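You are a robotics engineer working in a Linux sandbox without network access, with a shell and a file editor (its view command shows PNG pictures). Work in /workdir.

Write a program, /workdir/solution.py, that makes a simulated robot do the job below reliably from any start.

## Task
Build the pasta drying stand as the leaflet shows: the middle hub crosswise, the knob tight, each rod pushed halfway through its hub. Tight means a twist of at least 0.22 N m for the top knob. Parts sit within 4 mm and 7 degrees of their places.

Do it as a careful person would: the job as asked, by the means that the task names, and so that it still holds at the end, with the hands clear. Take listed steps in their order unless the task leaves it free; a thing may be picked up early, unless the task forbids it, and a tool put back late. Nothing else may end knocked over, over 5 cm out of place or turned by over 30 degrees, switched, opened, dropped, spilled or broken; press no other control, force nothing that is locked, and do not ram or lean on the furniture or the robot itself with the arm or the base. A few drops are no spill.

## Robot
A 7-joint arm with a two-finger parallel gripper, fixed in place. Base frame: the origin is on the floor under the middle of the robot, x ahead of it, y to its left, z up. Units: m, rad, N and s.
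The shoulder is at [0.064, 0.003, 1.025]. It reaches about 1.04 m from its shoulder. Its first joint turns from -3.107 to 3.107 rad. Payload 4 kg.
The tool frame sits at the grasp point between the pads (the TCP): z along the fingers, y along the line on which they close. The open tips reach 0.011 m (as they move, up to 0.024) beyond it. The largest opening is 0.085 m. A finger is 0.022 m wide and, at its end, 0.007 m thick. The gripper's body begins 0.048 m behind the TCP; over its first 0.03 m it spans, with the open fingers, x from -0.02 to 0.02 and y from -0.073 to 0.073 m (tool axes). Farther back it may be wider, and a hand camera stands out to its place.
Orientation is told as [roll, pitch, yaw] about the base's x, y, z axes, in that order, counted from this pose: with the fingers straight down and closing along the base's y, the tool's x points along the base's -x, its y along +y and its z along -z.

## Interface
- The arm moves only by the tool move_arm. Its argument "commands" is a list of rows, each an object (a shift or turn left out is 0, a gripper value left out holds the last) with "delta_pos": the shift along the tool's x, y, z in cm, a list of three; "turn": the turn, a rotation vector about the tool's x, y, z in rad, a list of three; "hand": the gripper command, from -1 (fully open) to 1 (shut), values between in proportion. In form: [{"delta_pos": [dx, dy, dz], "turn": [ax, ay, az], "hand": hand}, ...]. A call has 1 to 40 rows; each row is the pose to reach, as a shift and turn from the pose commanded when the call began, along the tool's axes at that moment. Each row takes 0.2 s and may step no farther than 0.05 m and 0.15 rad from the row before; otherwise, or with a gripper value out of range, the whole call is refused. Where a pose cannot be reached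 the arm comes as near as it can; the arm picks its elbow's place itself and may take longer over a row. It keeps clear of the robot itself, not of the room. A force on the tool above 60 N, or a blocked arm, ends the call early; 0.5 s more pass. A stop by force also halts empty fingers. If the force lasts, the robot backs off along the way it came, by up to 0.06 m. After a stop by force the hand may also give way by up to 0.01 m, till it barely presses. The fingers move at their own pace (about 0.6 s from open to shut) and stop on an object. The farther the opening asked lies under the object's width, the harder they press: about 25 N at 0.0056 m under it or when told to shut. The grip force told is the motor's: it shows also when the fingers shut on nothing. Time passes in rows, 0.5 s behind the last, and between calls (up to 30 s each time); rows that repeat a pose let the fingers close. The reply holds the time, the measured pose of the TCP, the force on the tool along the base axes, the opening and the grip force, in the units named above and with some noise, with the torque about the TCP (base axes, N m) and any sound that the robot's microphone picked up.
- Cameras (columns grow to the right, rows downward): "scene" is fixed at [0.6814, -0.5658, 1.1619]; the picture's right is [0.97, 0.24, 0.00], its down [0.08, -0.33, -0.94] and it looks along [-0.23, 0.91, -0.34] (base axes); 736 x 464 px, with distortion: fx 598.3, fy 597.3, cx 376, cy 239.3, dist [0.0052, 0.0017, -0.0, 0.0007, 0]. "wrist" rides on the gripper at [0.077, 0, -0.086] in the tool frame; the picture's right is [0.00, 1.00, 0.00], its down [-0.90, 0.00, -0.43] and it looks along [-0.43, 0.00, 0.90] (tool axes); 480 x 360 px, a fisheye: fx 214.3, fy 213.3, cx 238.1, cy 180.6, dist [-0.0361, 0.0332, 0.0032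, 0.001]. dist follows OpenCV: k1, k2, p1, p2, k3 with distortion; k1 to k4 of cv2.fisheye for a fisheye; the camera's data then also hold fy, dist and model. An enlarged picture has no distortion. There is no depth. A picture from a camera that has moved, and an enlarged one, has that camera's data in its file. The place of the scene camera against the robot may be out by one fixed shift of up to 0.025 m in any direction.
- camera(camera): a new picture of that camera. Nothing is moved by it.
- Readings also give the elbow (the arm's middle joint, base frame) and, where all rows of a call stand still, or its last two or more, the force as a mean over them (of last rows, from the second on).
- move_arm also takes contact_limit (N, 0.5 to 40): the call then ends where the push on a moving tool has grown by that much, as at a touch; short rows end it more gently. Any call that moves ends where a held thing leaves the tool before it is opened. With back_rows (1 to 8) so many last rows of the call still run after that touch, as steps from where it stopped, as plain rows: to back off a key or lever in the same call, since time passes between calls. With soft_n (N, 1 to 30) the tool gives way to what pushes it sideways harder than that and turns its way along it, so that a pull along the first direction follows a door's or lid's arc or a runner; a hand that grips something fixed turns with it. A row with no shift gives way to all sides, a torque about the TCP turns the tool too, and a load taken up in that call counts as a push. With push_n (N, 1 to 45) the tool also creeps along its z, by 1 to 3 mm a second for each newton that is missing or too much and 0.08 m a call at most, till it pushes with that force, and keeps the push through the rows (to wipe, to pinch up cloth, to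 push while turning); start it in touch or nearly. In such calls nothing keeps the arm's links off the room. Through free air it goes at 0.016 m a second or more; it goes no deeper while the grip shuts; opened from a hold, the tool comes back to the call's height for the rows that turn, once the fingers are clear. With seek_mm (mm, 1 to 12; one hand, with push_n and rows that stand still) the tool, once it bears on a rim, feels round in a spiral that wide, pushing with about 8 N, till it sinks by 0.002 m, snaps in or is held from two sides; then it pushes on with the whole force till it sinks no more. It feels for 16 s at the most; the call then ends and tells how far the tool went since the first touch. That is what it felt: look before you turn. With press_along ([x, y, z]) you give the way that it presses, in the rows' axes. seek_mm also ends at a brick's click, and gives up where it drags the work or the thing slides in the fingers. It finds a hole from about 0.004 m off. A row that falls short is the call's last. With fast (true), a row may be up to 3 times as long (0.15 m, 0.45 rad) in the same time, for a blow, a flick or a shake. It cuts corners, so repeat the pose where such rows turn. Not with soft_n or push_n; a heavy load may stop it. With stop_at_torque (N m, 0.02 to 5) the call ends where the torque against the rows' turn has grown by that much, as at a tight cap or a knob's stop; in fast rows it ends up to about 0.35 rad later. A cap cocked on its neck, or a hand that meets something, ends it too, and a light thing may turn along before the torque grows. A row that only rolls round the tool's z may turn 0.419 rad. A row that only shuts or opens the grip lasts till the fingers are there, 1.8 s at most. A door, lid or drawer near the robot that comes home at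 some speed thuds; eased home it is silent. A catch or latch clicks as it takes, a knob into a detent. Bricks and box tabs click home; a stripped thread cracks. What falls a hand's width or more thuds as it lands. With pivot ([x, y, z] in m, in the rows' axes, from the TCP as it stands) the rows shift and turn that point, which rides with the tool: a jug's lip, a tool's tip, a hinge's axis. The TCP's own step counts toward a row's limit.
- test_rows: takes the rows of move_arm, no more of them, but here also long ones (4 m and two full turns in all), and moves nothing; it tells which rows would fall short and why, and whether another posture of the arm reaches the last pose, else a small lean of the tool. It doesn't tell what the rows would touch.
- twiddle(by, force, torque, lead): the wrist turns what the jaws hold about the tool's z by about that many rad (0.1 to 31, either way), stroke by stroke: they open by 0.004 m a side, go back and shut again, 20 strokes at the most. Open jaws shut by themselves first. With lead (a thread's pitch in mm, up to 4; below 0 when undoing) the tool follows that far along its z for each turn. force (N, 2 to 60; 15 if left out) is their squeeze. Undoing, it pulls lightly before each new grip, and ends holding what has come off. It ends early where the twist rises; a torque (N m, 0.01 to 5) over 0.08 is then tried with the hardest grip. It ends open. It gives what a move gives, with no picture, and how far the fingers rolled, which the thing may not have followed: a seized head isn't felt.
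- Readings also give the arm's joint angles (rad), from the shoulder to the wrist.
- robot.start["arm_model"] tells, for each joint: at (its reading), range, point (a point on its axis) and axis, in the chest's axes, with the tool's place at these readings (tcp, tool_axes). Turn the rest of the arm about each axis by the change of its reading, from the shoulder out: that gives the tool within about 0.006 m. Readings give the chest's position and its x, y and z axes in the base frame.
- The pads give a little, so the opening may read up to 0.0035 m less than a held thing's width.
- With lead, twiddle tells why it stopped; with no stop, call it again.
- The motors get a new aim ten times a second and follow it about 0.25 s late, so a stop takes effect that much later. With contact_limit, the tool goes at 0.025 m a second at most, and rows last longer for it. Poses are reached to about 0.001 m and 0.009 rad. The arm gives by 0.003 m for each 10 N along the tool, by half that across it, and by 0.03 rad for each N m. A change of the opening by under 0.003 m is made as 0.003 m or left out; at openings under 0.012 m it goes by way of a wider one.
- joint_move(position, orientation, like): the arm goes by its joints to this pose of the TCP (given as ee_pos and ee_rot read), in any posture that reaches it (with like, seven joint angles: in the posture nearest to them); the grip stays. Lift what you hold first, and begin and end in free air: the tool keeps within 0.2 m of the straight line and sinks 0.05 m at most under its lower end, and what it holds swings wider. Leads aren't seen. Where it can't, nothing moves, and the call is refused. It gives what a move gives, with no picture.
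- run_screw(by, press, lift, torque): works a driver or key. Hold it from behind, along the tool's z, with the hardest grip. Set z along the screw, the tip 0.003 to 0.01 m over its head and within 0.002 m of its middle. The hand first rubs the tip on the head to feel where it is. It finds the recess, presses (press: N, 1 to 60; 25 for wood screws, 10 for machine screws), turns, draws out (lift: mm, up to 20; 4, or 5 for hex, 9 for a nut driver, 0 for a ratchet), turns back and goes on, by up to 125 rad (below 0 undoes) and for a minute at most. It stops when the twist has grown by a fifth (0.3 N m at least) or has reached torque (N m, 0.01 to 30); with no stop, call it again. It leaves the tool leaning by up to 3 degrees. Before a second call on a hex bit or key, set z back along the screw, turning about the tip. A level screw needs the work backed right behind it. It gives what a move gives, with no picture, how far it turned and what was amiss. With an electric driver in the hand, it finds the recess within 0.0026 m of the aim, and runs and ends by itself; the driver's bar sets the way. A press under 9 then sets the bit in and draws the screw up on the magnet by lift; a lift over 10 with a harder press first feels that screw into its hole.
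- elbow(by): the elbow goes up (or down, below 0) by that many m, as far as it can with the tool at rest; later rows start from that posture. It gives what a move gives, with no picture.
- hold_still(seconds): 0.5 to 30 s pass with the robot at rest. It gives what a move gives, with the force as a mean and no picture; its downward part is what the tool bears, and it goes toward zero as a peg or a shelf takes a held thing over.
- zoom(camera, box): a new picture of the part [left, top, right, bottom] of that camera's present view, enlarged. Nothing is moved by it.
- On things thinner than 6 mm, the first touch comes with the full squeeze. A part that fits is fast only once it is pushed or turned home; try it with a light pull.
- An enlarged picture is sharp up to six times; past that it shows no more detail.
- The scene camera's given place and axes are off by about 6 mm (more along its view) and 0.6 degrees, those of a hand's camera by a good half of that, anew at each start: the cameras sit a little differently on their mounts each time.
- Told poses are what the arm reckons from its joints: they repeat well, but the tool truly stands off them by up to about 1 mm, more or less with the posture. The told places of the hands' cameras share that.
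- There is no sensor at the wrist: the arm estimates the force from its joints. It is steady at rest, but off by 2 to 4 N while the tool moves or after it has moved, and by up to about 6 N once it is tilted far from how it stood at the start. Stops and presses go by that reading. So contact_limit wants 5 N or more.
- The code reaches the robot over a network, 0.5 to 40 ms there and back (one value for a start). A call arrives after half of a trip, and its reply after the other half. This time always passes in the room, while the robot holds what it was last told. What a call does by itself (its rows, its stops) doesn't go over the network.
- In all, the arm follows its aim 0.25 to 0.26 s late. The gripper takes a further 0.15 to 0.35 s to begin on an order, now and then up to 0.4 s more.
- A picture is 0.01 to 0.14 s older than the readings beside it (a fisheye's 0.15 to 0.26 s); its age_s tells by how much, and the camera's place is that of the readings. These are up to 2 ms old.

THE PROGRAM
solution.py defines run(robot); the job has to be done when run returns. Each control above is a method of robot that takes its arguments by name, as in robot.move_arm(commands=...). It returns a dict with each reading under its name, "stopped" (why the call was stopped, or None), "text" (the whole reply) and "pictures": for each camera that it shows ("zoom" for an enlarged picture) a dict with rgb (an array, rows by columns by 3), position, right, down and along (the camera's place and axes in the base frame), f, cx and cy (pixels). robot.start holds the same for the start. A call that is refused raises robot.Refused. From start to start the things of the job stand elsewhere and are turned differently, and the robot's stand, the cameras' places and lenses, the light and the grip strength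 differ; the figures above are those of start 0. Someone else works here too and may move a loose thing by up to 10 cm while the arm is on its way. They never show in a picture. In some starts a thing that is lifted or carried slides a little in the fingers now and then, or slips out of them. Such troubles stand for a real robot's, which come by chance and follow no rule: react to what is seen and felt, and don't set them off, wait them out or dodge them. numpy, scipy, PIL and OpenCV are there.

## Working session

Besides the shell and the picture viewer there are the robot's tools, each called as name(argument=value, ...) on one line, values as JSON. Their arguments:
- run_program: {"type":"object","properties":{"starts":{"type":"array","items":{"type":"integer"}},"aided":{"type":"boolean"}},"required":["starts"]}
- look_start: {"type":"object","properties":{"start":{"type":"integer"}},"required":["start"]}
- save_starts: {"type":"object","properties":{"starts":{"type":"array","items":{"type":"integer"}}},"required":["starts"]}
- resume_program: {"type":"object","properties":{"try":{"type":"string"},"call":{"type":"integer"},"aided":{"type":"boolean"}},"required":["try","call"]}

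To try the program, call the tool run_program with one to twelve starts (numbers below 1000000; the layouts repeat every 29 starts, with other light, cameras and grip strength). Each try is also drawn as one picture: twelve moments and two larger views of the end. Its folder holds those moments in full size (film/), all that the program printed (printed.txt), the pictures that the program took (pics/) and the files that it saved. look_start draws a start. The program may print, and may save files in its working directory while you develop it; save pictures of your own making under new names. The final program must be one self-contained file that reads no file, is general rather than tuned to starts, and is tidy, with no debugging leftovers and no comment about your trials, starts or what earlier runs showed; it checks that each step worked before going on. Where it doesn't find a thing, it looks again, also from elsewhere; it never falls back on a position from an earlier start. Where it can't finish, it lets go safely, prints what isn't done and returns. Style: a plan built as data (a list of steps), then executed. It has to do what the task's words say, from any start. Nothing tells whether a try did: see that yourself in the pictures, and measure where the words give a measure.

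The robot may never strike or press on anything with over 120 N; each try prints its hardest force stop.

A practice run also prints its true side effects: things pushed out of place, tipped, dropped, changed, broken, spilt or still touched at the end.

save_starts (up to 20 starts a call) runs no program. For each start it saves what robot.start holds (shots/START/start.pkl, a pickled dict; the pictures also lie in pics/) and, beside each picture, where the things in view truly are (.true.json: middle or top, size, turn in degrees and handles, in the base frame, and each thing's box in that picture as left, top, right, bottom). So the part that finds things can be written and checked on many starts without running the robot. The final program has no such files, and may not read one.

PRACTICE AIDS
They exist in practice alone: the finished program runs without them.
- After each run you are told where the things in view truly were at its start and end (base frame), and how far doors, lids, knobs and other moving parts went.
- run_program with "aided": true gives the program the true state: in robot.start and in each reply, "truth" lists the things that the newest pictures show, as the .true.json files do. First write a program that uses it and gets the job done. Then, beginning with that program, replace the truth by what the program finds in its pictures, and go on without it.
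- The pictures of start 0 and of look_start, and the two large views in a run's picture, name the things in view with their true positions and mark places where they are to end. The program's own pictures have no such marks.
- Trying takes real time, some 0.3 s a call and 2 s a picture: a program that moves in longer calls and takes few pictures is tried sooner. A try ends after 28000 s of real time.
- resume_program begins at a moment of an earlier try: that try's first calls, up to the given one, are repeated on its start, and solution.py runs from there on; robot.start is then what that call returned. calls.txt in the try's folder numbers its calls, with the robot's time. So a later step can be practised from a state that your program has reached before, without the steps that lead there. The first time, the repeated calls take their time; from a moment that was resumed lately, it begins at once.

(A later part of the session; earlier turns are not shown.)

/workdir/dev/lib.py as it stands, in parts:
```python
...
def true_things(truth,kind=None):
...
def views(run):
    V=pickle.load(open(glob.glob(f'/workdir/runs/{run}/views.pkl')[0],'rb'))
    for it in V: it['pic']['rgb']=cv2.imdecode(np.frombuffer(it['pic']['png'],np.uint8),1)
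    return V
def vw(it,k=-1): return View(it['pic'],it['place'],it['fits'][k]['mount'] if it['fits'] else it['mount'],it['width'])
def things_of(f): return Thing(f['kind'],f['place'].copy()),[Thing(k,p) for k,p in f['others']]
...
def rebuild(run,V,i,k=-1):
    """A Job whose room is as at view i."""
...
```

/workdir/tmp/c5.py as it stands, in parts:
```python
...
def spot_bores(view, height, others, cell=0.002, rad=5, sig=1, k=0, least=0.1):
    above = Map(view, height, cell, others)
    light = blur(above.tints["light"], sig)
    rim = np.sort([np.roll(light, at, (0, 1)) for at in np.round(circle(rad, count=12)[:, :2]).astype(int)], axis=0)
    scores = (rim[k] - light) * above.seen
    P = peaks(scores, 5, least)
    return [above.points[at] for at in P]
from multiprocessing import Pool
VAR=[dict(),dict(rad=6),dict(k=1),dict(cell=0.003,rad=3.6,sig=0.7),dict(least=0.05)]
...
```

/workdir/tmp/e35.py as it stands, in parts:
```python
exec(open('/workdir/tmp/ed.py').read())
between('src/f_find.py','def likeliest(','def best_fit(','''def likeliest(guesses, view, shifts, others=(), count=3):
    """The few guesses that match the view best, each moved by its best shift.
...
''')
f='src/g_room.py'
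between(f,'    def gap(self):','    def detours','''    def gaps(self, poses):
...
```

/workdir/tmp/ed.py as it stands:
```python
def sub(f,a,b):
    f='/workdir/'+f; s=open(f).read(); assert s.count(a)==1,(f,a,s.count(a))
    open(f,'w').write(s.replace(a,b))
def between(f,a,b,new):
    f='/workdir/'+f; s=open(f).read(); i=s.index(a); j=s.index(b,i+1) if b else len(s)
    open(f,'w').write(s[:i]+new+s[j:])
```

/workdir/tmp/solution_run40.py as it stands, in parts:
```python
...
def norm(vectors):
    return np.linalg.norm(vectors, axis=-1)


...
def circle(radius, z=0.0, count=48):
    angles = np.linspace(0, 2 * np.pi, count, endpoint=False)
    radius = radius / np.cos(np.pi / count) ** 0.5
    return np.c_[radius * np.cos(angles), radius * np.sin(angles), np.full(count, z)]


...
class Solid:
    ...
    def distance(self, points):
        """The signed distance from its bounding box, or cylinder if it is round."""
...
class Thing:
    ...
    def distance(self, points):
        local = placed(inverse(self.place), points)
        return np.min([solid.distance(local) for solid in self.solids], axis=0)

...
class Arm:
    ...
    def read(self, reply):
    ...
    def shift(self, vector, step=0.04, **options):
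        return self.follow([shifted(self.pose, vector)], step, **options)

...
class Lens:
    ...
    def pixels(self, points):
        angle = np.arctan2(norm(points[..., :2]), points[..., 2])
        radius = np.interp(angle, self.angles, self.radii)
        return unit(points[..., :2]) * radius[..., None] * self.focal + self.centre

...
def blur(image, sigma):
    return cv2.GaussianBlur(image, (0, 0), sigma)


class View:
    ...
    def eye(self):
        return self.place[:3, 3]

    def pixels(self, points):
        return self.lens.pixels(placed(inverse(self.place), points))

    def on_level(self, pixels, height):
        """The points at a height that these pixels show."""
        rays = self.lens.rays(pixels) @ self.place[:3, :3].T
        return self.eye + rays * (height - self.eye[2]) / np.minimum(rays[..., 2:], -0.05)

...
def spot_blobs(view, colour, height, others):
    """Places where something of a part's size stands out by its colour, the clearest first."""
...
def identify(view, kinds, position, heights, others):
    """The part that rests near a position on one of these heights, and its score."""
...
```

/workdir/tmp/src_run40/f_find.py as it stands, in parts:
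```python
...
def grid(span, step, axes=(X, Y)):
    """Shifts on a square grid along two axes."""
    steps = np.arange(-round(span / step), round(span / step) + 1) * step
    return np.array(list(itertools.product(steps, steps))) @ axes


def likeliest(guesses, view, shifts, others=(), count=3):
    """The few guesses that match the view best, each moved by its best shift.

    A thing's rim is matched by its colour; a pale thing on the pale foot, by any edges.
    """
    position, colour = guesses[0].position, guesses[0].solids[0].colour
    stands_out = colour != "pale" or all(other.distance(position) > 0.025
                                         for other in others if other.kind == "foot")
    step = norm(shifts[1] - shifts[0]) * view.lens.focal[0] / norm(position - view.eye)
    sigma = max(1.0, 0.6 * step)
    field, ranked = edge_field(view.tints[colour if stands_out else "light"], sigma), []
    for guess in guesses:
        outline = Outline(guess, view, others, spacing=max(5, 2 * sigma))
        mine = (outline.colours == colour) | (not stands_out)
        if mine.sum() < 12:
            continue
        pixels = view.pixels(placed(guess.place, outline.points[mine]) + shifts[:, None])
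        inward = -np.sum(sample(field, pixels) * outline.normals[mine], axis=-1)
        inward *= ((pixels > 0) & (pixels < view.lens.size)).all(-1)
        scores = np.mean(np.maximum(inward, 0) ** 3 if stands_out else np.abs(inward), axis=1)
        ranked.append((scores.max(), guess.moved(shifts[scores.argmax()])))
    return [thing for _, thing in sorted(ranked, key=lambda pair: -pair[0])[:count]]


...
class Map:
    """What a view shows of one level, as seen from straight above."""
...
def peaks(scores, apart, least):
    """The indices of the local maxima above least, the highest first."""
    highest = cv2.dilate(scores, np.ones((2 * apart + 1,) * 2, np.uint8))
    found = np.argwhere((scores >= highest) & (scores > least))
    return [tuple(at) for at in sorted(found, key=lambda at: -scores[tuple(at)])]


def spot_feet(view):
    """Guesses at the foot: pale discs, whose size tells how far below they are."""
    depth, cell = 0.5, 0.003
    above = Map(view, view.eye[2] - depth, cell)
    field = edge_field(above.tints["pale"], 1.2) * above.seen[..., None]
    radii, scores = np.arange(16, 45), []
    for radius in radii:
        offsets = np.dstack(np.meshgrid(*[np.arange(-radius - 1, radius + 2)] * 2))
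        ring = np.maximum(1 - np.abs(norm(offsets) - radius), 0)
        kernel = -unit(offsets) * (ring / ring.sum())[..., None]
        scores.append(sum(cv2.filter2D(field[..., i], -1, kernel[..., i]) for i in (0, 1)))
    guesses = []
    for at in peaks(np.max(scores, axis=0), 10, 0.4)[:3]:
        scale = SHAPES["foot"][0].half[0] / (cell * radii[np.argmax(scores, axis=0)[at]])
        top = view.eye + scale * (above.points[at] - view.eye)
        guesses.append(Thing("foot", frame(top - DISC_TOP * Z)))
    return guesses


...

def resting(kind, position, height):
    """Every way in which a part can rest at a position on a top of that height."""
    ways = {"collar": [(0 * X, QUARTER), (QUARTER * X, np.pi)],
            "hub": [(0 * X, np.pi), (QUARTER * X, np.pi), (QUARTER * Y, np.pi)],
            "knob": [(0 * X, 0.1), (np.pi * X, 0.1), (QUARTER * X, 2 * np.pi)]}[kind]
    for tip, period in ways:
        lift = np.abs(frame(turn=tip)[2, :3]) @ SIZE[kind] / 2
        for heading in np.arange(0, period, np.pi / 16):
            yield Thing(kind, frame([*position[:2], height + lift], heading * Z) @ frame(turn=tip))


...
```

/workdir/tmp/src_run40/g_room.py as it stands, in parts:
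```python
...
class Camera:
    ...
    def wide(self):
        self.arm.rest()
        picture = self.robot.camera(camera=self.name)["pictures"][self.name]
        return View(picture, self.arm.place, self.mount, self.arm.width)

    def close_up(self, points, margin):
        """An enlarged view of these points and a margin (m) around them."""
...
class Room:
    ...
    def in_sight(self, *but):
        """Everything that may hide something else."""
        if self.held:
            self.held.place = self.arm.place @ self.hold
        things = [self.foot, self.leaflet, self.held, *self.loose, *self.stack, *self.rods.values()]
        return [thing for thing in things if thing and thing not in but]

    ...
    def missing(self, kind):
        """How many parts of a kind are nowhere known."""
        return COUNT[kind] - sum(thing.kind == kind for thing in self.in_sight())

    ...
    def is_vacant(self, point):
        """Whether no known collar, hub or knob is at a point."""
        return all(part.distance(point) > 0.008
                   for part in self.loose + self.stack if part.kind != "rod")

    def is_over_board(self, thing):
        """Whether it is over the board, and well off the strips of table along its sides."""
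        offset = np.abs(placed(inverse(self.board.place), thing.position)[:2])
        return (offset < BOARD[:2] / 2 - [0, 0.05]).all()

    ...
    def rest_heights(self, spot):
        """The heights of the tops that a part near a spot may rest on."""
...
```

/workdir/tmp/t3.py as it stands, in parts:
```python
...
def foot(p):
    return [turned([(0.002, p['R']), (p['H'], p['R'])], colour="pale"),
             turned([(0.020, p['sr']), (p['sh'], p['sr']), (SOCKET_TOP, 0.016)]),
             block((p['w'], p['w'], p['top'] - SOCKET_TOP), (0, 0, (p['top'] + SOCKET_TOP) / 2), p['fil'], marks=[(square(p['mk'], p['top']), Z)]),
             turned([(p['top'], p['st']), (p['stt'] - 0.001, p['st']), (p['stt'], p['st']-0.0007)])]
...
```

View /workdir/tmp/m.png

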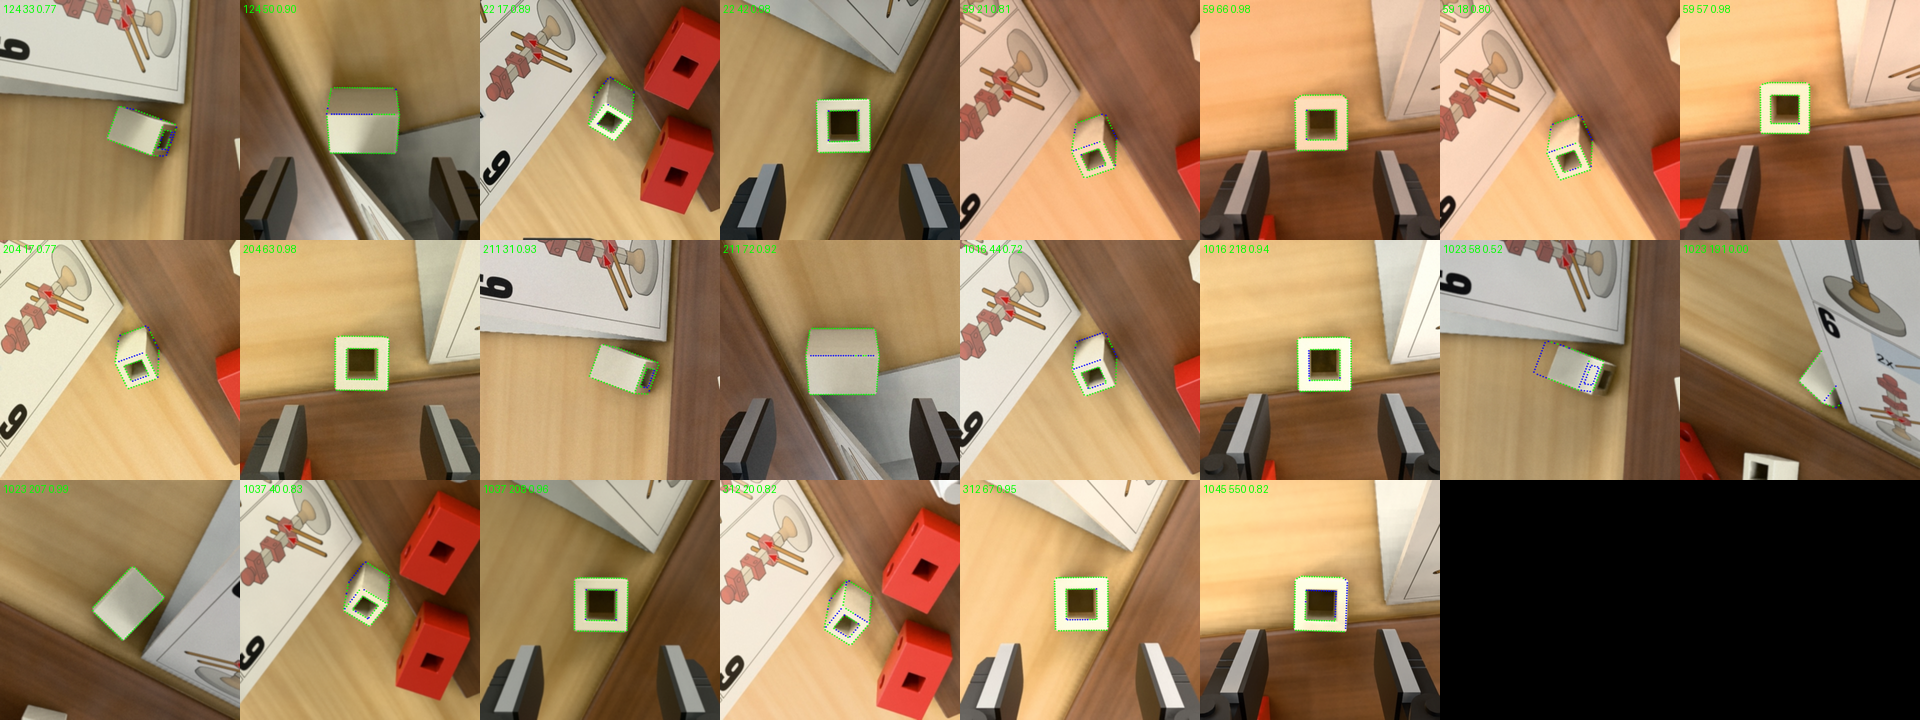

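```bash
cd /workdir && python3 - <<'E'
exec(open('/workdir/tmp/ed.py').read())
sub('src/f_find.py','''def likeliest(guesses, view, shifts, others=(), count=3):
    """The few guesses that match the view best, each moved by its best shift.

    A thing's rim is matched by its colour; a pale thing on the pale foot, by any edges.
    """
    position, colour = guesses[0].position, guesses[0].solids[0].colour
    stands_out = colour != "pale" or all(other.distance(position) > 0.025
                                         for other in others if other.kind == "foot")
''','''def likeliest(guesses, view, shifts, others=(), count=3, stands_out=True):
    """The few guesses that match the view best, each moved by its best shift.

    A thing that stands out is matched by the colour of its rim; others, by any edges.
    """
    position, colour = guesses[0].position, guesses[0].solids[0].colour
''')
sub('src/f_find.py','''    guesses = []
    for height in heights:
        seen_at = view.on_level(view.pixels(position), height + 0.022)
        guesses += likeliest([guess for kind in kinds for guess in resting(kind, seen_at, height)],
                             view, grid(0.03, 0.003), others)
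''','''    guesses = []
    for height, stands_out in itertools.product(heights, {True, "collar" not in kinds}):
        seen_at = view.on_level(view.pixels(position), height + 0.022)
        guesses += likeliest([guess for kind in kinds for guess in resting(kind, seen_at, height)],
                             view, grid(0.03, 0.003), others, stands_out=stands_out)
''')
sub('src/f_find.py','''def resting(kind, position, height):''','''def spot_bores(view, height, others):
    """Places where a dark spot of a bore's size has a lighter rim all round, the clearest first."""
    above = Map(view, height, 0.003, others)
    light = blur(above.tints["light"], 0.7)
    rim = [np.roll(light, at, (0, 1)) for at in np.round(circle(3.6, count=12)[:, :2]).astype(int)]
    return [above.points[at] for at in peaks((np.min(rim, axis=0) - light) * above.seen, 5, 0.1)]


def resting(kind, position, height):''')
E
cat tmp/ed.py; grep -n "def scan(" -A22 src/h_scout.py
```

```text
def sub(f,a,b):
    f='/workdir/'+f; s=open(f).read(); assert s.count(a)==1,(f,a,s.count(a))
    open(f,'w').write(s.replace(a,b))
def between(f,a,b,new):
    f='/workdir/'+f; s=open(f).read(); i=s.index(a); j=s.index(b,i+1) if b else len(s)
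    open(f,'w').write(s[:i]+new+s[j:])
160:    def scan(self, hints=()):
161-        """Adds the missing parts that are to be seen from here, or at hints, to the loose ones."""
162-        room, camera = self.room, self.camera
163-        view, level = camera.wide(), room.foot.position[2]
164-        for colour, kinds in (("red", ("hub", "knob")), ("pale", ("collar",))):
165-            alike = [thing for thing in room.in_sight()
166-                     if thing.solids[0].colour in (colour, "pale")
167-                     and (colour == "pale" or thing is not room.foot)]
168-            blobs = spot_blobs(view, colour, level + 0.022, alike)
169-            for spot in [*hints, *(spot for spot in blobs if room.board.distance(spot) < 0.2)][:10]:
170-                wanted = [kind for kind in kinds if room.missing(kind)]
171-                if wanted and room.is_vacant(spot):
172-                    part, score = identify(camera.close_up(spot, 0.06), wanted, spot,
173-                                           room.rest_heights(spot), room.in_sight())
174-                    if score > 0.7 and room.is_vacant(part.position):
175-                        room.loose.append(part)
176-        if room.missing("rod"):
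177-            self.scan_rack(view)
178-        if room.missing("rod") and room.rack:
179-            self.scan_strays(view)
180-
181-    def scan_rack(self, view):
182-        room = self.room
```

```bash
cd /workdir && python3 - <<'E'
exec(open('/workdir/tmp/ed.py').read())
between('src/h_scout.py','    def scan(self, hints=()):','        if room.missing("rod"):\n            self.scan_rack','''    def spots(self, view, colour, hints):
        """Places near the board where a part of this colour may be, the likeliest first."""
        room, level = self.room, self.room.foot.position[2]
        alike = [thing for thing in room.in_sight() if thing.solids[0].colour in (colour, "pale")
                 and (colour == "pale" or thing is not room.foot)]
        blobs = spot_blobs(view, colour, level + 0.022, alike)
        yield from [*hints, *filter(room.is_near_board, blobs)][:10]
        if colour == "pale" and room.missing("collar"):
            bores = spot_bores(view, level + 0.033, room.in_sight(room.foot))
            yield from itertools.islice(filter(room.is_near_board, bores), 4)

    def scan(self, hints=()):
        """Adds the missing parts that are to be seen from here, or at hints, to the loose ones."""
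        room, camera = self.room, self.camera
        view = camera.wide()
        for colour, kinds in (("red", ("hub", "knob")), ("pale", ("collar",))):
            for spot in self.spots(view, colour, hints):
                wanted = [kind for kind in kinds if room.missing(kind)]
                if wanted and room.is_vacant(spot):
                    part, score = identify(camera.close_up(spot, 0.06), wanted, spot,
                                           room.rest_heights(spot), room.in_sight())
                    if score > 0.7 and room.is_vacant(part.position):
                        room.loose.append(part)
''')
sub('src/g_room.py','''    def is_over_board(self, thing):''','''    def is_near_board(self, point):
        return self.board.distance(point) < 0.2

    def is_over_board(self, thing):''')
E
awk 'length>100' src/*.py
cat > tmp/c8.py <<'E'
# regression of identify on logged calls: old score against new
exec(open('/workdir/dev/lib.py').read())
from multiprocessing import Pool
import random
def one(run):
    V=views(run); out=[]
    items=[(i,f) for i,it in enumerate(V) for f in it['fits'][:1] if f['kind']=='collar' and np.allclose(f['first'][:3,:3],np.eye(3)) and abs(f['first'][2,3]-0.774)<0.03 and it['name']=='wrist']
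    random.Random(0).shuffle(items)
    for i,f in items[:12]:
        job,t=rebuild(run,V,i,0); v=vw(V[i],0); spot=f['first'][:3,3]; others=things_of(f)[1]
        part,s=identify(v,['collar'],spot,job.room.rest_heights(spot),others)
        T=true_things(V[i]['truth'],'collar'); e=lambda p: min([norm(x.position-p) for x in T],default=9)*1000
        out.append((run,i,f['score'],e(t.position),s,e(part.position) if part else 999))
    return out
runs=[os.path.basename(d) for d in sorted(glob.glob('/workdir/runs/03[469]_*')+glob.glob('/workdir/runs/033_*'))]
with Pool(2) as p: R=sum(p.map(one,runs,1),[])
pickle.dump(R,open('/workdir/tmp/c8.pkl','wb'))
A=np.array([r[2:] for r in R]); print(len(A))
for nm,(s,e) in (('old',A.T[:2]),('new',A.T[2:])): print(nm,'true found',((s>.7)&(e<8)).sum(),'wrong',((s>.7)&(e>=8)).sum(),'max false score',np.sort(s[e>25])[-5:])
for r in R:
    if (r[2]>.7)!=(r[4]>.7) or r[4]>.7 and r[5]>8: print('%s %d old %.2f %.0f new %.2f %.0f'%r)
E
sed -i 's/^from multiprocessing/import os\nfrom multiprocessing/' tmp/c8.py; time timeout 570 python3 tmp/c8.py
```

```text
multiprocessing.pool.RemoteTraceback: 
"""
Traceback (most recent call last):
  File "/workdir/tmp/c8.py", line 11, in one
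    job,t=rebuild(run,V,i,0); v=vw(V[i],0); spot=f['first'][:3,3]; others=things_of(f)[1]
          ~~~~~~~^^^^^^^^^^^
  File "<string>", line 59, in rebuild
NameError: name 'json' is not defined. Did you forget to import 'json'?
"""

The above exception was the direct cause of the following exception:

Traceback (most recent call last):
  File "/workdir/tmp/c8.py", line 17, in <module>
    with Pool(2) as p: R=sum(p.map(one,runs,1),[])
                             ~~~~~^^^^^^^^^^^^
NameError: name 'json' is not defined

real	0m6.072s
user	0m8.751s
sys	0m2.463s
```

```bash
cd /workdir && sed -i 's/^import os$/import os, json/' tmp/c8.py; export OMP_NUM_THREADS=1 OPENBLAS_NUM_THREADS=1; time timeout 570 python3 tmp/c8.py
```

```text
241
old true found 79 wrong 0 max false score [0.53 0.53 0.54 0.56 0.63]
new true found 79 wrong 1 max false score [0.64 0.65 0.66 0.66 0.71]
034_start61 100 old 0.47 236 new 0.71 235
real	3m50.368s
user	7m34.586s
sys	0m1.743s
```

```bash
cd /workdir && python3 - <<'E'
exec(open('/workdir/tmp/ed.py').read())
new=open('/workdir/src/f_find.py').read(); bores=new[new.index('def spot_bores'):new.index('def resting')]
open('/workdir/src/f_find.py','w').write(open('/workdir/tmp/src_run40/f_find.py').read())
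sub('src/f_find.py','def resting(kind, position, height):',bores+'def resting(kind, position, height):')
E
diff -r src tmp/src_run40; awk 'length>100' src/*.py; ./build.sh dev "TRIES=4"; python3 -c "
print([(n,n%29) for n in (1045,1023,59,320,327,341,349,356,317,318,319,321)])"
```

```text
diff -r src/f_find.py tmp/src_run40/f_find.py
124,131d123
< def spot_bores(view, height, others):
<     """Places where a dark spot of a bore's size has a lighter rim all round, the clearest first."""
<     above = Map(view, height, 0.003, others)
<     light = blur(above.tints["light"], 0.7)
<     rim = [np.roll(light, at, (0, 1)) for at in np.round(circle(3.6, count=12)[:, :2]).astype(int)]
<     return [above.points[at] for at in peaks((np.min(rim, axis=0) - light) * above.seen, 5, 0.1)]
< 
< 
diff -r src/g_room.py tmp/src_run40/g_room.py
131,133d130
<     def is_near_board(self, point):
<         return self.board.distance(point) < 0.2
< 
diff -r src/h_scout.py tmp/src_run40/h_scout.py
160,170d159
<     def spots(self, view, colour, hints):
<         """Places near the board where a part of this colour may be, the likeliest first."""
<         room, level = self.room, self.room.foot.position[2]
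<         alike = [thing for thing in room.in_sight() if thing.solids[0].colour in (colour, "pale")
<                  and (colour == "pale" or thing is not room.foot)]
<         blobs = spot_blobs(view, colour, level + 0.022, alike)
<         yield from [*hints, *filter(room.is_near_board, blobs)][:10]
<         if colour == "pale" and room.missing("collar"):
<             bores = spot_bores(view, level + 0.033, room.in_sight(room.foot))
<             yield from itertools.islice(filter(room.is_near_board, bores), 4)
< 
174c163
<         view = camera.wide()
---
>         view, level = camera.wide(), room.foot.position[2]
176c165,169
<             for spot in self.spots(view, colour, hints):
---
>             alike = [thing for thing in room.in_sight()
>                      if thing.solids[0].colour in (colour, "pale")
>                      and (colour == "pale" or thing is not room.foot)]
>             blobs = spot_blobs(view, colour, level + 0.022, alike)
>             for spot in [*hints, *(spot for spot in blobs if room.board.distance(spot) < 0.2)][:10]:
2137 solution.py
[(1045, 1), (1023, 8), (59, 1), (320, 1), (327, 8), (341, 22), (349, 1), (356, 8), (317, 27), (318, 28), (319, 0), (321, 2)]
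```

run_program(starts=[1045,1023,320,327,341,349,356,317,318,319,321,322], aided=true)

```text
start 1045: the program ran to its end; ended at 1238 s after 736 calls; force stops 0; side effects: none; picture: runs/041_start1045/film.png
truly, at the start (base frame, m): marble foot middle [0.402, 0.373, 0.89], turned -126.0 degrees; collar middle [0.302, 0.695, 0.758], turned -142.0 degrees; hub middle [0.081, 0.527, 0.766], turned -40.0 degrees; collar middle [0.241, 0.578, 0.77], turned 75.0 degrees; hub middle [0.145, 0.59, 0.766], turned -46.0 degrees; collar middle [0.167, 0.42, 0.77], turned -54.0 degrees; hub middle [0.202, 0.694, 0.766], turned 132.0 degrees; drying rod middle [0.483, 0.274, 0.771], turned -45.0 degrees; drying rod middle [0.509, 0.247, 0.771], turned -45.0 degrees; drying rod middle [0.535, 0.221, 0.771], turned -45.0 degrees; drying rod middle [0.561, 0.195, 0.771], turned -45.0 degrees; drying rod middle [0.588, 0.169, 0.771], turned -45.0 degrees; drying rod middle [0.614, 0.143, 0.771], turned -45.0 degrees; top knob middle [0.211, 0.343, 0.769], turned 32.0 degrees; pasta board middle [0.357, 0.4, 0.756], turned -45.0 degrees; pasta stand leaflet middle [0.54, 0.582, 0.873], turned -45.0 degrees
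truly, at the end (base frame, m): marble foot middle [0.402, 0.373, 0.89], turned -126.0 degrees; collar middle [0.402, 0.373, 0.968], turned 144.0 degrees; hub middle [0.403, 0.372, 0.872], turned -36.0 degrees; collar middle [0.402, 0.373, 0.904], turned 54.0 degrees; hub middle [0.402, 0.372, 0.936], turned -126.0 degrees; collar middle [0.403, 0.373, 0.84], turned -36.0 degrees; hub middle [0.403, 0.373, 1.0], turned 145.0 degrees; drying rod middle [0.387, 0.385, 0.871], turned -36.0 degrees; drying rod middle [0.419, 0.361, 0.871], turned -36.0 degrees; drying rod middle [0.415, 0.388, 0.935], turned 54.0 degrees; drying rod middle [0.391, 0.356, 0.935], turned 54.0 degrees; drying rod middle [0.387, 0.385, 0.999], turned -35.0 degrees; drying rod middle [0.419, 0.362, 0.999], turned -36.0 degrees; top knob middle [0.402, 0.373, 1.031], turned -48.0 degrees; pasta board middle [0.357, 0.4, 0.756], turned -45.0 degrees
push the first rod of the middle hub halfway through: the part slipped out of the fingers
push the first rod of the middle hub halfway through: the rod has slid too far in the fingers
The stand is built.

start 1023: the program ran to its end; ended at 1710 s after 1003 calls; force stops 0; side effects: none; picture: runs/041_start1023/film.png
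truly, at the start (base frame, m): marble foot middle [0.43, 0.257, 0.89], turned -28.0 degrees; collar middle [0.285, 0.534, 0.77], turned -32.0 degrees; hub middle [0.091, 0.408, 0.766], turned 54.0 degrees; collar middle [0.317, 0.339, 0.77], turned 139.0 degrees; hub middle [0.18, 0.484, 0.766], turned -46.0 degrees; collar middle [0.361, 0.593, 0.753], turned 28.0 degrees; hub middle [0.204, 0.566, 0.766], turned -88.0 degrees; drying rod middle [0.518, 0.168, 0.771], turned -45.0 degrees; drying rod middle [0.544, 0.141, 0.771], turned -45.0 degrees; drying rod middle [0.571, 0.115, 0.771], turned -45.0 degrees; drying rod middle [0.597, 0.089, 0.771], turned -45.0 degrees; drying rod middle [0.623, 0.063, 0.771], turned -45.0 degrees; drying rod middle [0.649, 0.037, 0.771], turned -45.0 degrees; top knob middle [0.277, 0.199, 0.769], turned -78.0 degrees; pasta board middle [0.392, 0.293, 0.756], turned -45.0 degrees
truly, at the end (base frame, m): marble foot middle [0.43, 0.257, 0.89], turned -29.0 degrees; collar middle [0.43, 0.257, 0.84], turned -31.0 degrees; hub middle [0.43, 0.257, 1.0], turned -29.0 degrees; collar middle [0.43, 0.257, 0.904], turned 152.0 degrees; hub middle [0.43, 0.257, 0.872], turned -32.0 degrees; collar middle [0.43, 0.257, 0.968], turned -28.0 degrees; hub middle [0.43, 0.258, 0.936], turned -119.0 degrees; drying rod middle [0.413, 0.267, 0.871], turned -32.0 degrees; drying rod middle [0.447, 0.246, 0.871], turned -32.0 degrees; drying rod middle [0.439, 0.276, 0.935], turned -119.0 degrees; drying rod middle [0.42, 0.24, 0.935], turned -119.0 degrees; drying rod middle [0.448, 0.247, 0.999], turned -30.0 degrees; drying rod middle [0.412, 0.266, 0.999], turned -28.0 degrees; top knob middle [0.43, 0.257, 1.031], turned -111.0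 degrees; pasta board middle [0.392, 0.293, 0.756], turned -45.0 degrees
push the first rod of the middle hub halfway through: the rod has slid too far in the fingers
push the second rod of the middle hub halfway through: the rod has slid too far in the fingers
push the first rod of the top hub halfway through: the rod has slid too far in the fingers
The stand is built.

start 320: the program ran to its end; ended at 1165 s after 697 calls; force stops 0; side effects: none; picture: runs/041_start320/film.png
truly, at the start (base frame, m): marble foot middle [0.402, 0.373, 0.89], turned -126.0 degrees; collar middle [0.302, 0.695, 0.758], turned -142.0 degrees; hub middle [0.081, 0.527, 0.766], turned -40.0 degrees; collar middle [0.241, 0.578, 0.77], turned 75.0 degrees; hub middle [0.145, 0.59, 0.766], turned -46.0 degrees; collar middle [0.167, 0.42, 0.77], turned -54.0 degrees; hub middle [0.202, 0.694, 0.766], turned 132.0 degrees; drying rod middle [0.483, 0.274, 0.771], turned -45.0 degrees; drying rod middle [0.509, 0.247, 0.771], turned -45.0 degrees; drying rod middle [0.535, 0.221, 0.771], turned -45.0 degrees; drying rod middle [0.561, 0.195, 0.771], turned -45.0 degrees; drying rod middle [0.588, 0.169, 0.771], turned -45.0 degrees; drying rod middle [0.614, 0.143, 0.771], turned -45.0 degrees; top knob middle [0.211, 0.343, 0.769], turned 32.0 degrees; pasta board middle [0.357, 0.4, 0.756], turned -45.0 degrees; pasta stand leaflet middle [0.54, 0.582, 0.873], turned -45.0 degrees
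truly, at the end (base frame, m): marble foot middle [0.402, 0.373, 0.89], turned -126.0 degrees; collar middle [0.402, 0.373, 0.968], turned -126.0 degrees; hub middle [0.402, 0.373, 0.872], turned -36.0 degrees; collar middle [0.402, 0.373, 0.904], turned 54.0 degrees; hub middle [0.403, 0.372, 0.936], turned -126.0 degrees; collar middle [0.403, 0.373, 0.84], turned -37.0 degrees; hub middle [0.403, 0.373, 1.0], turned 144.0 degrees; drying rod middle [0.385, 0.384, 0.871], turned -35.0 degrees; drying rod middle [0.418, 0.36, 0.871], turned -36.0 degrees; drying rod middle [0.415, 0.388, 0.935], turned 54.0 degrees; drying rod middle [0.392, 0.356, 0.935], turned 54.0 degrees; drying rod middle [0.387, 0.384, 0.999], turned -36.0 degrees; drying rod middle [0.419, 0.36, 0.999], turned -37.0 degrees; top knob middle [0.402, 0.373, 1.031], turned 0.0 degrees; pasta board middle [0.357, 0.399, 0.756], turned -45.0 degrees
The stand is built.

start 327: the program ran to its end; ended at 424 s after 285 calls; force stops 0; side effects: pasta collar3 is still touched; picture: runs/041_start327/film.png
truly, at the start (base frame, m): marble foot middle [0.43, 0.257, 0.89], turned -28.0 degrees; collar middle [0.285, 0.534, 0.77], turned -32.0 degrees; hub middle [0.091, 0.408, 0.766], turned 54.0 degrees; collar middle [0.317, 0.339, 0.77], turned 139.0 degrees; hub middle [0.18, 0.484, 0.766], turned -46.0 degrees; collar middle [0.361, 0.593, 0.753], turned 28.0 degrees; hub middle [0.204, 0.566, 0.766], turned -88.0 degrees; drying rod middle [0.518, 0.168, 0.771], turned -45.0 degrees; drying rod middle [0.544, 0.141, 0.771], turned -45.0 degrees; drying rod middle [0.571, 0.115, 0.771], turned -45.0 degrees; drying rod middle [0.597, 0.089, 0.771], turned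 -45.0 degrees; drying rod middle [0.623, 0.063, 0.771], turned -45.0 degrees; drying rod middle [0.649, 0.037, 0.771], turned -45.0 degrees; top knob middle [0.277, 0.199, 0.769], turned -78.0 degrees; pasta stand leaflet middle [0.575, 0.476, 0.873], turned -45.0 degrees; pasta board middle [0.392, 0.293, 0.756], turned -45.0 degrees
truly, at the end (base frame, m): marble foot middle [0.43, 0.257, 0.89], turned -28.0 degrees; collar middle [0.43, 0.257, 0.904], turned -29.0 degrees; hub middle [0.091, 0.408, 0.766], turned 54.0 degrees; collar middle [0.43, 0.257, 0.84], turned 153.0 degrees; hub middle [0.43, 0.257, 0.872], turned -27.0 degrees; collar middle [0.325, 0.387, 1.014], turned 53.0 degrees; hub middle [0.429, 0.257, 0.936], turned -118.0 degrees; drying rod middle [0.518, 0.168, 0.771], turned -45.0 degrees; drying rod middle [0.544, 0.141, 0.771], turned -45.0 degrees; drying rod middle [0.571, 0.115, 0.771], turned -45.0 degrees; drying rod middle [0.597, 0.089, 0.771], turned -45.0 degrees; drying rod middle [0.623, 0.063, 0.771], turned -45.0 degrees; drying rod middle [0.649, 0.037, 0.771], turned -45.0 degrees; top knob middle [0.277, 0.199, 0.769], turned -78.0 degrees; pasta board middle [0.392, 0.293, 0.756], turned -45.0 degrees; pasta stand leaflet middle [0.575, 0.476, 0.873], turned -45.0 degrees
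put the third collar on the post: the hand did not get where it should
put the third collar on the post: the hand did not get where it should
put the third collar on the post: the hand did not get where it should
put the third collar on the post: the hand did not get where it should
draw the hand clear: the hand did not get where it should
draw the hand clear: the hand did not get where it should
draw the hand clear: the hand did not get where it should
draw the hand clear: the hand did not get where it should
Not done: put the third collar on the post; put the top hub on the post; screw the knob on, tight; push the first rod of the lowest hub halfway through; push the second rod of the lowest hub halfway through; push the first rod of the middle hub halfway through; push the second rod of the middle hub halfway through; push the first rod of the top hub halfway through; push the second rod of the top hub halfway through; see that the first rod of the lowest hub has stayed put; see that the second rod of the lowest hub has stayed put; see that the first rod of the middle hub has stayed put; see that the second rod of the middle hub has stayed put; see that the first rod of the top hub has stayed put; see that the second rod of the top hub has stayed put

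start 341: the program ran to its end; ended at 1165 s after 693 calls; force stops 0; side effects: none; picture: runs/041_start341/film.png
truly, at the start (base frame, m): marble foot middle [0.397, 0.387, 0.89], turned -136.0 degrees; collar middle [0.235, 0.327, 0.77], turned 27.0 degrees; hub middle [0.144, 0.45, 0.766], turned -118.0 degrees; collar middle [0.376, 0.631, 0.758], turned 162.0 degrees; hub middle [0.334, 0.562, 0.766], turned 80.0 degrees; collar middle [0.26, 0.595, 0.77], turned -129.0 degrees; hub middle [0.31, 0.661, 0.766], turned 86.0 degrees; drying rod middle [0.554, 0.203, 0.771], turned -45.0 degrees; drying rod middle [0.58, 0.177, 0.771], turned -45.0 degrees; drying rod middle [0.606, 0.151, 0.771], turned -45.0 degrees; drying rod middle [0.632, 0.124, 0.771], turned -45.0 degrees; drying rod middle [0.658, 0.098, 0.771], turned -45.0 degrees; drying rod middle [0.684, 0.072, 0.771], turned -45.0 degrees; top knob middle [0.366, 0.211, 0.769], turned -179.0 degrees; pasta board middle [0.428, 0.329, 0.756], turned -45.0 degrees; pasta stand leaflet middle [0.61, 0.515, 0.873], turned -45.0 degrees
truly, at the end (base frame, m): marble foot middle [0.397, 0.387, 0.89], turned -136.0 degrees; collar middle [0.397, 0.387, 0.84], turned 44.0 degrees; hub middle [0.397, 0.387, 1.0], turned -47.0 degrees; collar middle [0.397, 0.387, 0.968], turned 133.0 degrees; hub middle [0.397, 0.387, 0.872], turned 134.0 degrees; collar middle [0.397, 0.387, 0.904], turned -136.0 degrees; hub middle [0.397, 0.386, 0.936], turned 44.0 degrees; drying rod middle [0.382, 0.401, 0.871], turned -46.0 degrees; drying rod middle [0.411, 0.372, 0.871], turned -47.0 degrees; drying rod middle [0.412, 0.4, 0.935], turned 44.0 degrees; drying rod middle [0.384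, 0.372, 0.935], turned 44.0 degrees; drying rod middle [0.383, 0.401, 0.999], turned -47.0 degrees; drying rod middle [0.41, 0.372, 0.999], turned -47.0 degrees; top knob middle [0.397, 0.387, 1.031], turned 160.0 degrees; pasta board middle [0.428, 0.329, 0.756], turned -45.0 degrees
The stand is built.

start 349: the program ran to its end; ended at 1198 s after 712 calls; force stops 0; side effects: none; picture: runs/041_start349/film.png
truly, at the start (base frame, m): marble foot middle [0.402, 0.373, 0.89], turned -126.0 degrees; collar middle [0.302, 0.695, 0.758], turned -142.0 degrees; hub middle [0.081, 0.527, 0.766], turned -40.0 degrees; collar middle [0.241, 0.578, 0.77], turned 75.0 degrees; hub middle [0.145, 0.59, 0.766], turned -46.0 degrees; collar middle [0.167, 0.42, 0.77], turned -54.0 degrees; hub middle [0.202, 0.694, 0.766], turned 132.0 degrees; drying rod middle [0.483, 0.274, 0.771], turned -45.0 degrees; drying rod middle [0.509, 0.247, 0.771], turned -45.0 degrees; drying rod middle [0.535, 0.221, 0.771], turned -45.0 degrees; drying rod middle [0.561, 0.195, 0.771], turned -45.0 degrees; drying rod middle [0.588, 0.169, 0.771], turned -45.0 degrees; drying rod middle [0.614, 0.143, 0.771], turned -45.0 degrees; top knob middle [0.211, 0.343, 0.769], turned 32.0 degrees; pasta board middle [0.357, 0.4, 0.756], turned -45.0 degrees
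truly, at the end (base frame, m): marble foot middle [0.402, 0.373, 0.89], turned -126.0 degrees; collar middle [0.402, 0.372, 0.968], turned 144.0 degrees; hub middle [0.403, 0.372, 0.872], turned -36.0 degrees; collar middle [0.402, 0.373, 0.904], turned 55.0 degrees; hub middle [0.403, 0.372, 0.936], turned -126.0 degrees; collar middle [0.403, 0.373, 0.84], turned -36.0 degrees; hub middle [0.402, 0.372, 1.0], turned 144.0 degrees; drying rod middle [0.386, 0.384, 0.871], turned -36.0 degrees; drying rod middle [0.418, 0.36, 0.871], turned -37.0 degrees; drying rod middle [0.415, 0.388, 0.935], turned 54.0 degrees; drying rod middle [0.392, 0.357, 0.935], turned 54.0 degrees; drying rod middle [0.386, 0.383, 0.999], turned -36.0 degrees; drying rod middle [0.418, 0.36, 0.999], turned -37.0 degrees; top knob middle [0.402, 0.373, 1.031], turned -8.0 degrees; pasta board middle [0.357, 0.399, 0.756], turned -45.0 degrees
The stand is built.

start 356: the program ran to its end; ended at 1378 s after 788 calls; force stops 0; side effects: none; picture: runs/041_start356/film.png
truly, at the start (base frame, m): marble foot middle [0.43, 0.257, 0.89], turned -29.0 degrees; collar middle [0.285, 0.534, 0.77], turned -32.0 degrees; hub middle [0.091, 0.408, 0.766], turned 54.0 degrees; collar middle [0.317, 0.339, 0.77], turned 139.0 degrees; hub middle [0.18, 0.484, 0.766], turned -46.0 degrees; collar middle [0.361, 0.593, 0.753], turned 28.0 degrees; hub middle [0.204, 0.566, 0.766], turned -88.0 degrees; drying rod middle [0.518, 0.168, 0.771], turned -45.0 degrees; drying rod middle [0.544, 0.141, 0.771], turned -45.0 degrees; drying rod middle [0.571, 0.115, 0.771], turned -45.0 degrees; drying rod middle [0.597, 0.089, 0.771], turned -45.0 degrees; drying rod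 middle [0.623, 0.063, 0.771], turned -45.0 degrees; drying rod middle [0.649, 0.037, 0.771], turned -45.0 degrees; top knob middle [0.277, 0.199, 0.769], turned -78.0 degrees
truly, at the end (base frame, m): marble foot middle [0.43, 0.257, 0.89], turned -29.0 degrees; collar middle [0.431, 0.257, 0.904], turned -29.0 degrees; hub middle [0.43, 0.258, 1.0], turned -29.0 degrees; collar middle [0.43, 0.257, 0.84], turned 152.0 degrees; hub middle [0.43, 0.257, 0.872], turned -27.0 degrees; collar middle [0.43, 0.257, 0.968], turned -28.0 degrees; hub middle [0.43, 0.258, 0.936], turned -119.0 degrees; drying rod middle [0.413, 0.267, 0.871], turned -28.0 degrees; drying rod middle [0.447, 0.248, 0.871], turned -28.0 degrees; drying rod middle [0.44, 0.275, 0.935], turned -118.0 degrees; drying rod middle [0.42, 0.241, 0.935], turned -118.0 degrees; drying rod middle [0.448, 0.248, 0.999], turned -29.0 degrees; drying rod middle [0.413, 0.266, 0.999], turned -28.0 degrees; top knob middle [0.43, 0.257, 1.031], turned -112.0 degrees; pasta board middle [0.392, 0.293, 0.756], turned -45.0 degrees
push the first rod of the middle hub halfway through: the rod has slid too far in the fingers
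The stand is built.

start 317: the program ran to its end; ended at 1232 s after 741 calls; force stops 0; side effects: none; picture: runs/041_start317/film.png
truly, at the start (base frame, m): marble foot middle [0.29, 0.339, 0.89], turned -50.0 degrees; collar middle [0.078, 0.684, 0.77], turned 35.0 degrees; hub middle [0.064, 0.532, 0.766], turned -40.0 degrees; collar middle [0.093, 0.581, 0.77], turned -108.0 degrees; hub middle [0.285, 0.596, 0.766], turned 85.0 degrees; collar middle [-0.014, 0.584, 0.77], turned -173.0 degrees; hub middle [0.237, 0.691, 0.766], turned 167.0 degrees; drying rod middle [0.467, 0.281, 0.771], turned -45.0 degrees; drying rod middle [0.494, 0.255, 0.771], turned -45.0 degrees; drying rod middle [0.52, 0.229, 0.771], turned -45.0 degrees; drying rod middle [0.546, 0.203, 0.771], turned -45.0 degrees; drying rod middle [0.573, 0.177, 0.771], turned -45.0 degrees; drying rod middle [0.599, 0.151, 0.771], turned -45.0 degrees; top knob middle [0.146, 0.389, 0.769], turned 163.0 degrees; pasta board middle [0.341, 0.407, 0.756], turned -45.0 degrees; pasta stand leaflet middle [0.54, 0.582, 0.873], turned -45.0 degrees
truly, at the end (base frame, m): marble foot middle [0.29, 0.339, 0.89], turned -50.0 degrees; collar middle [0.289, 0.339, 0.904], turned 41.0 degrees; hub middle [0.29, 0.34, 0.936], turned -140.0 degrees; collar middle [0.289, 0.339, 0.84], turned -140.0 degrees; hub middle [0.29, 0.339, 0.872], turned 128.0 degrees; collar middle [0.29, 0.339, 0.968], turned 129.0 degrees; hub middle [0.289, 0.339, 1.0], turned 130.0 degrees; drying rod middle [0.278, 0.355, 0.871], turned -51.0 degrees; drying rod middle [0.302, 0.324, 0.871], turned -51.0 degrees; drying rod middle [0.305, 0.353, 0.935], turned 40.0 degrees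; drying rod middle [0.274, 0.327, 0.935], turned 40.0 degrees; drying rod middle [0.276, 0.354, 0.999], turned -50.0 degrees; drying rod middle [0.301, 0.323, 0.999], turned -50.0 degrees; top knob middle [0.29, 0.339, 1.031], turned 110.0 degrees; pasta board middle [0.341, 0.407, 0.756], turned -45.0 degrees
The stand is built.

start 318: the program ran to its end; ended at 1196 s after 697 calls; force stops 0; side effects: none; picture: runs/041_start318/film.png
truly, at the start (base frame, m): marble foot middle [0.38, 0.38, 0.89], turned 54.0 degrees; collar middle [0.19, 0.481, 0.77], turned 39.0 degrees; hub middle [0.045, 0.507, 0.766], turned 49.0 degrees; collar middle [0.078, 0.624, 0.77], turned 133.0 degrees; hub middle [0.163, 0.618, 0.766], turned -53.0 degrees; collar middle [0.251, 0.554, 0.77], turned 38.0 degrees; hub middle [0.187, 0.699, 0.766], turned 43.0 degrees; drying rod middle [0.483, 0.274, 0.771], turned -45.0 degrees; drying rod middle [0.509, 0.247, 0.771], turned -45.0 degrees; drying rod middle [0.535, 0.221, 0.771], turned -45.0 degrees; drying rod middle [0.561, 0.195, 0.771], turned -45.0 degrees; drying rod middle [0.588, 0.169, 0.771], turned -45.0 degrees; drying rod middle [0.614, 0.143, 0.771], turned -45.0 degrees; top knob middle [0.271, 0.268, 0.769], turned -156.0 degrees; pasta board middle [0.357, 0.4, 0.756], turned -45.0 degrees; pasta stand leaflet middle [0.489, 0.64, 0.873], turned -45.0 degrees
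truly, at the end (base frame, m): marble foot middle [0.38, 0.38, 0.89], turned 54.0 degrees; collar middle [0.381, 0.381, 0.904], turned 55.0 degrees; hub middle [0.381, 0.38, 0.936], turned 55.0 degrees; collar middle [0.38, 0.381, 0.968], turned 143.0 degrees; hub middle [0.38, 0.38, 0.872], turned -36.0 degrees; collar middle [0.38, 0.381, 0.84], turned 52.0 degrees; hub middle [0.38, 0.38, 1.0], turned -36.0 degrees; drying rod middle [0.364, 0.393, 0.871], turned -36.0 degrees; drying rod middle [0.397, 0.369, 0.871], turned -37.0 degrees; drying rod middle [0.393, 0.396, 0.935], turned 55.0 degrees; drying rod middle [0.369, 0.365, 0.935], turned 55.0 degrees; drying rod middle [0.396, 0.369, 0.999], turned -36.0 degrees; drying rod middle [0.364, 0.392, 0.999], turned -36.0 degrees; top knob middle [0.38, 0.38, 1.031], turned 166.0 degrees; pasta board middle [0.357, 0.4, 0.756], turned -45.0 degrees
The stand is built.

start 319: the program ran to its end; ended at 1204 s after 698 calls; force stops 0; side effects: none; picture: runs/041_start319/film.png
truly, at the start (base frame, m): marble foot middle [0.475, 0.255, 0.89], turned -44.0 degrees; collar middle [0.467, 0.409, 0.77], turned -34.0 degrees; hub middle [0.187, 0.421, 0.766], turned -40.0 degrees; collar middle [0.274, 0.403, 0.77], turned -62.0 degrees; hub middle [0.251, 0.484, 0.766], turned -46.0 degrees; collar middle [0.308, 0.24, 0.77], turned -104.0 degrees; hub middle [0.298, 0.613, 0.766], turned 72.0 degrees; drying rod middle [0.589, 0.168, 0.771], turned -45.0 degrees; drying rod middle [0.615, 0.141, 0.771], turned -45.0 degrees; drying rod middle [0.641, 0.115, 0.771], turned -45.0 degrees; drying rod middle [0.668, 0.089, 0.771], turned -45.0 degrees; drying rod middle [0.694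, 0.063, 0.771], turned -45.0 degrees; drying rod middle [0.72, 0.037, 0.771], turned -45.0 degrees; top knob middle [0.431, 0.127, 0.769], turned -98.0 degrees; pasta board middle [0.463, 0.293, 0.756], turned -45.0 degrees
truly, at the end (base frame, m): marble foot middle [0.475, 0.254, 0.89], turned -44.0 degrees; collar middle [0.475, 0.255, 0.84], turned -42.0 degrees; hub middle [0.475, 0.254, 0.872], turned -44.0 degrees; collar middle [0.476, 0.255, 0.904], turned -42.0 degrees; hub middle [0.475, 0.254, 0.936], turned -132.0 degrees; collar middle [0.475, 0.254, 0.968], turned -136.0 degrees; hub middle [0.475, 0.254, 1.0], turned -44.0 degrees; drying rod middle [0.461, 0.268, 0.871], turned -44.0 degrees; drying rod middle [0.489, 0.241, 0.871], turned -44.0 degrees; drying rod middle [0.488, 0.269, 0.935], turned -132.0 degrees; drying rod middle [0.461, 0.239, 0.935], turned 48.0 degrees; drying rod middle [0.489, 0.239, 0.999], turned -45.0 degrees; drying rod middle [0.46, 0.267, 0.999], turned -44.0 degrees; top knob middle [0.475, 0.254, 1.031], turned -100.0 degrees; pasta board middle [0.463, 0.293, 0.756], turned -45.0 degrees
The stand is built.

start 321: the program ran to its end; ended at 1178 s after 711 calls; force stops 0; side effects: none; picture: runs/041_start321/film.png
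truly, at the start (base frame, m): marble foot middle [0.466, 0.326, 0.89], turned -134.0 degrees; collar middle [0.275, 0.561, 0.77], turned 28.0 degrees; hub middle [0.137, 0.466, 0.766], turned -40.0 degrees; collar middle [0.175, 0.378, 0.77], turned 43.0 degrees; hub middle [0.201, 0.529, 0.766], turned -46.0 degrees; collar middle [0.334, 0.551, 0.77], turned -25.0 degrees; hub middle [0.219, 0.621, 0.766], turned 9.0 degrees; drying rod middle [0.537, 0.21, 0.771], turned -45.0 degrees; drying rod middle [0.563, 0.184, 0.771], turned -45.0 degrees; drying rod middle [0.589, 0.157, 0.771], turned -45.0 degrees; drying rod middle [0.615, 0.131, 0.771], turned -45.0 degrees; drying rod middle [0.641, 0.104, 0.771], turned -45.0 degrees; drying rod middle [0.667, 0.078, 0.771], turned -45.0 degrees; top knob middle [0.279, 0.271, 0.769], turned 106.0 degrees
truly, at the end (base frame, m): marble foot middle [0.466, 0.325, 0.89], turned -134.0 degrees; collar middle [0.467, 0.325, 0.968], turned 46.0 degrees; hub middle [0.467, 0.326, 0.936], turned -134.0 degrees; collar middle [0.467, 0.326, 0.84], turned 45.0 degrees; hub middle [0.467, 0.326, 0.872], turned -44.0 degrees; collar middle [0.466, 0.325, 0.904], turned -45.0 degrees; hub middle [0.467, 0.325, 1.0], turned -45.0 degrees; drying rod middle [0.451, 0.34, 0.871], turned -44.0 degrees; drying rod middle [0.48, 0.312, 0.871], turned -45.0 degrees; drying rod middle [0.48, 0.341, 0.935], turned -134.0 degrees; drying rod middle [0.454, 0.311, 0.935], turned 46.0 degrees; drying rod middle [0.48, 0.311, 0.999], turned -45.0 degrees; drying rod middle [0.452, 0.339, 0.999], turned -44.0 degrees; top knob middle [0.466, 0.325, 1.031], turned 89.0 degrees; pasta board middle [0.412, 0.337, 0.756], turned -45.0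 degrees
The stand is built.

start 322: the program ran to its end; ended at 1209 s after 711 calls; force stops 0; side effects: none; picture: runs/041_start322/film.png
truly, at the start (base frame, m): marble foot middle [0.489, 0.304, 0.89], turned -139.0 degrees; collar middle [0.17, 0.378, 0.77], turned 26.0 degrees; hub middle [0.152, 0.456, 0.766], turned -40.0 degrees; collar middle [0.335, 0.471, 0.77], turned -135.0 degrees; hub middle [0.216, 0.52, 0.766], turned -46.0 degrees; collar middle [0.302, 0.655, 0.77], turned -52.0 degrees; hub middle [0.238, 0.576, 0.766], turned 133.0 degrees; drying rod middle [0.554, 0.203, 0.771], turned -45.0 degrees; drying rod middle [0.58, 0.177, 0.771], turned -45.0 degrees; drying rod middle [0.606, 0.151, 0.771], turned -45.0 degrees; drying rod middle [0.632, 0.124, 0.771], turned -45.0 degrees; drying rod middle [0.658, 0.098, 0.771], turned -45.0 degrees; drying rod middle [0.684, 0.072, 0.771], turned -45.0 degrees; top knob middle [0.396, 0.181, 0.769], turned -30.0 degrees; pasta board middle [0.428, 0.329, 0.756], turned -45.0 degrees; pasta stand leaflet middle [0.611, 0.512, 0.873], turned -45.0 degrees
truly, at the end (base frame, m): marble foot middle [0.489, 0.304, 0.89], turned -139.0 degrees; collar middle [0.489, 0.304, 0.84], turned 42.0 degrees; hub middle [0.489, 0.304, 0.872], turned -48.0 degrees; collar middle [0.49, 0.304, 0.904], turned -138.0 degrees; hub middle [0.489, 0.304, 0.936], turned -139.0 degrees; collar middle [0.489, 0.304, 0.968], turned -49.0 degrees; hub middle [0.49, 0.304, 1.0], turned 131.0 degrees; drying rod middle [0.476, 0.32, 0.871], turned -48.0 degrees; drying rod middle [0.503, 0.289, 0.871], turned -49.0 degrees; drying rod middle [0.504, 0.318, 0.935], turned -139.0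 degrees; drying rod middle [0.474, 0.291, 0.935], turned 41.0 degrees; drying rod middle [0.477, 0.319, 0.999], turned -49.0 degrees; drying rod middle [0.504, 0.29, 0.999], turned -49.0 degrees; top knob middle [0.489, 0.304, 1.031], turned -66.0 degrees; pasta board middle [0.428, 0.329, 0.756], turned -45.0 degrees
The stand is built.
```

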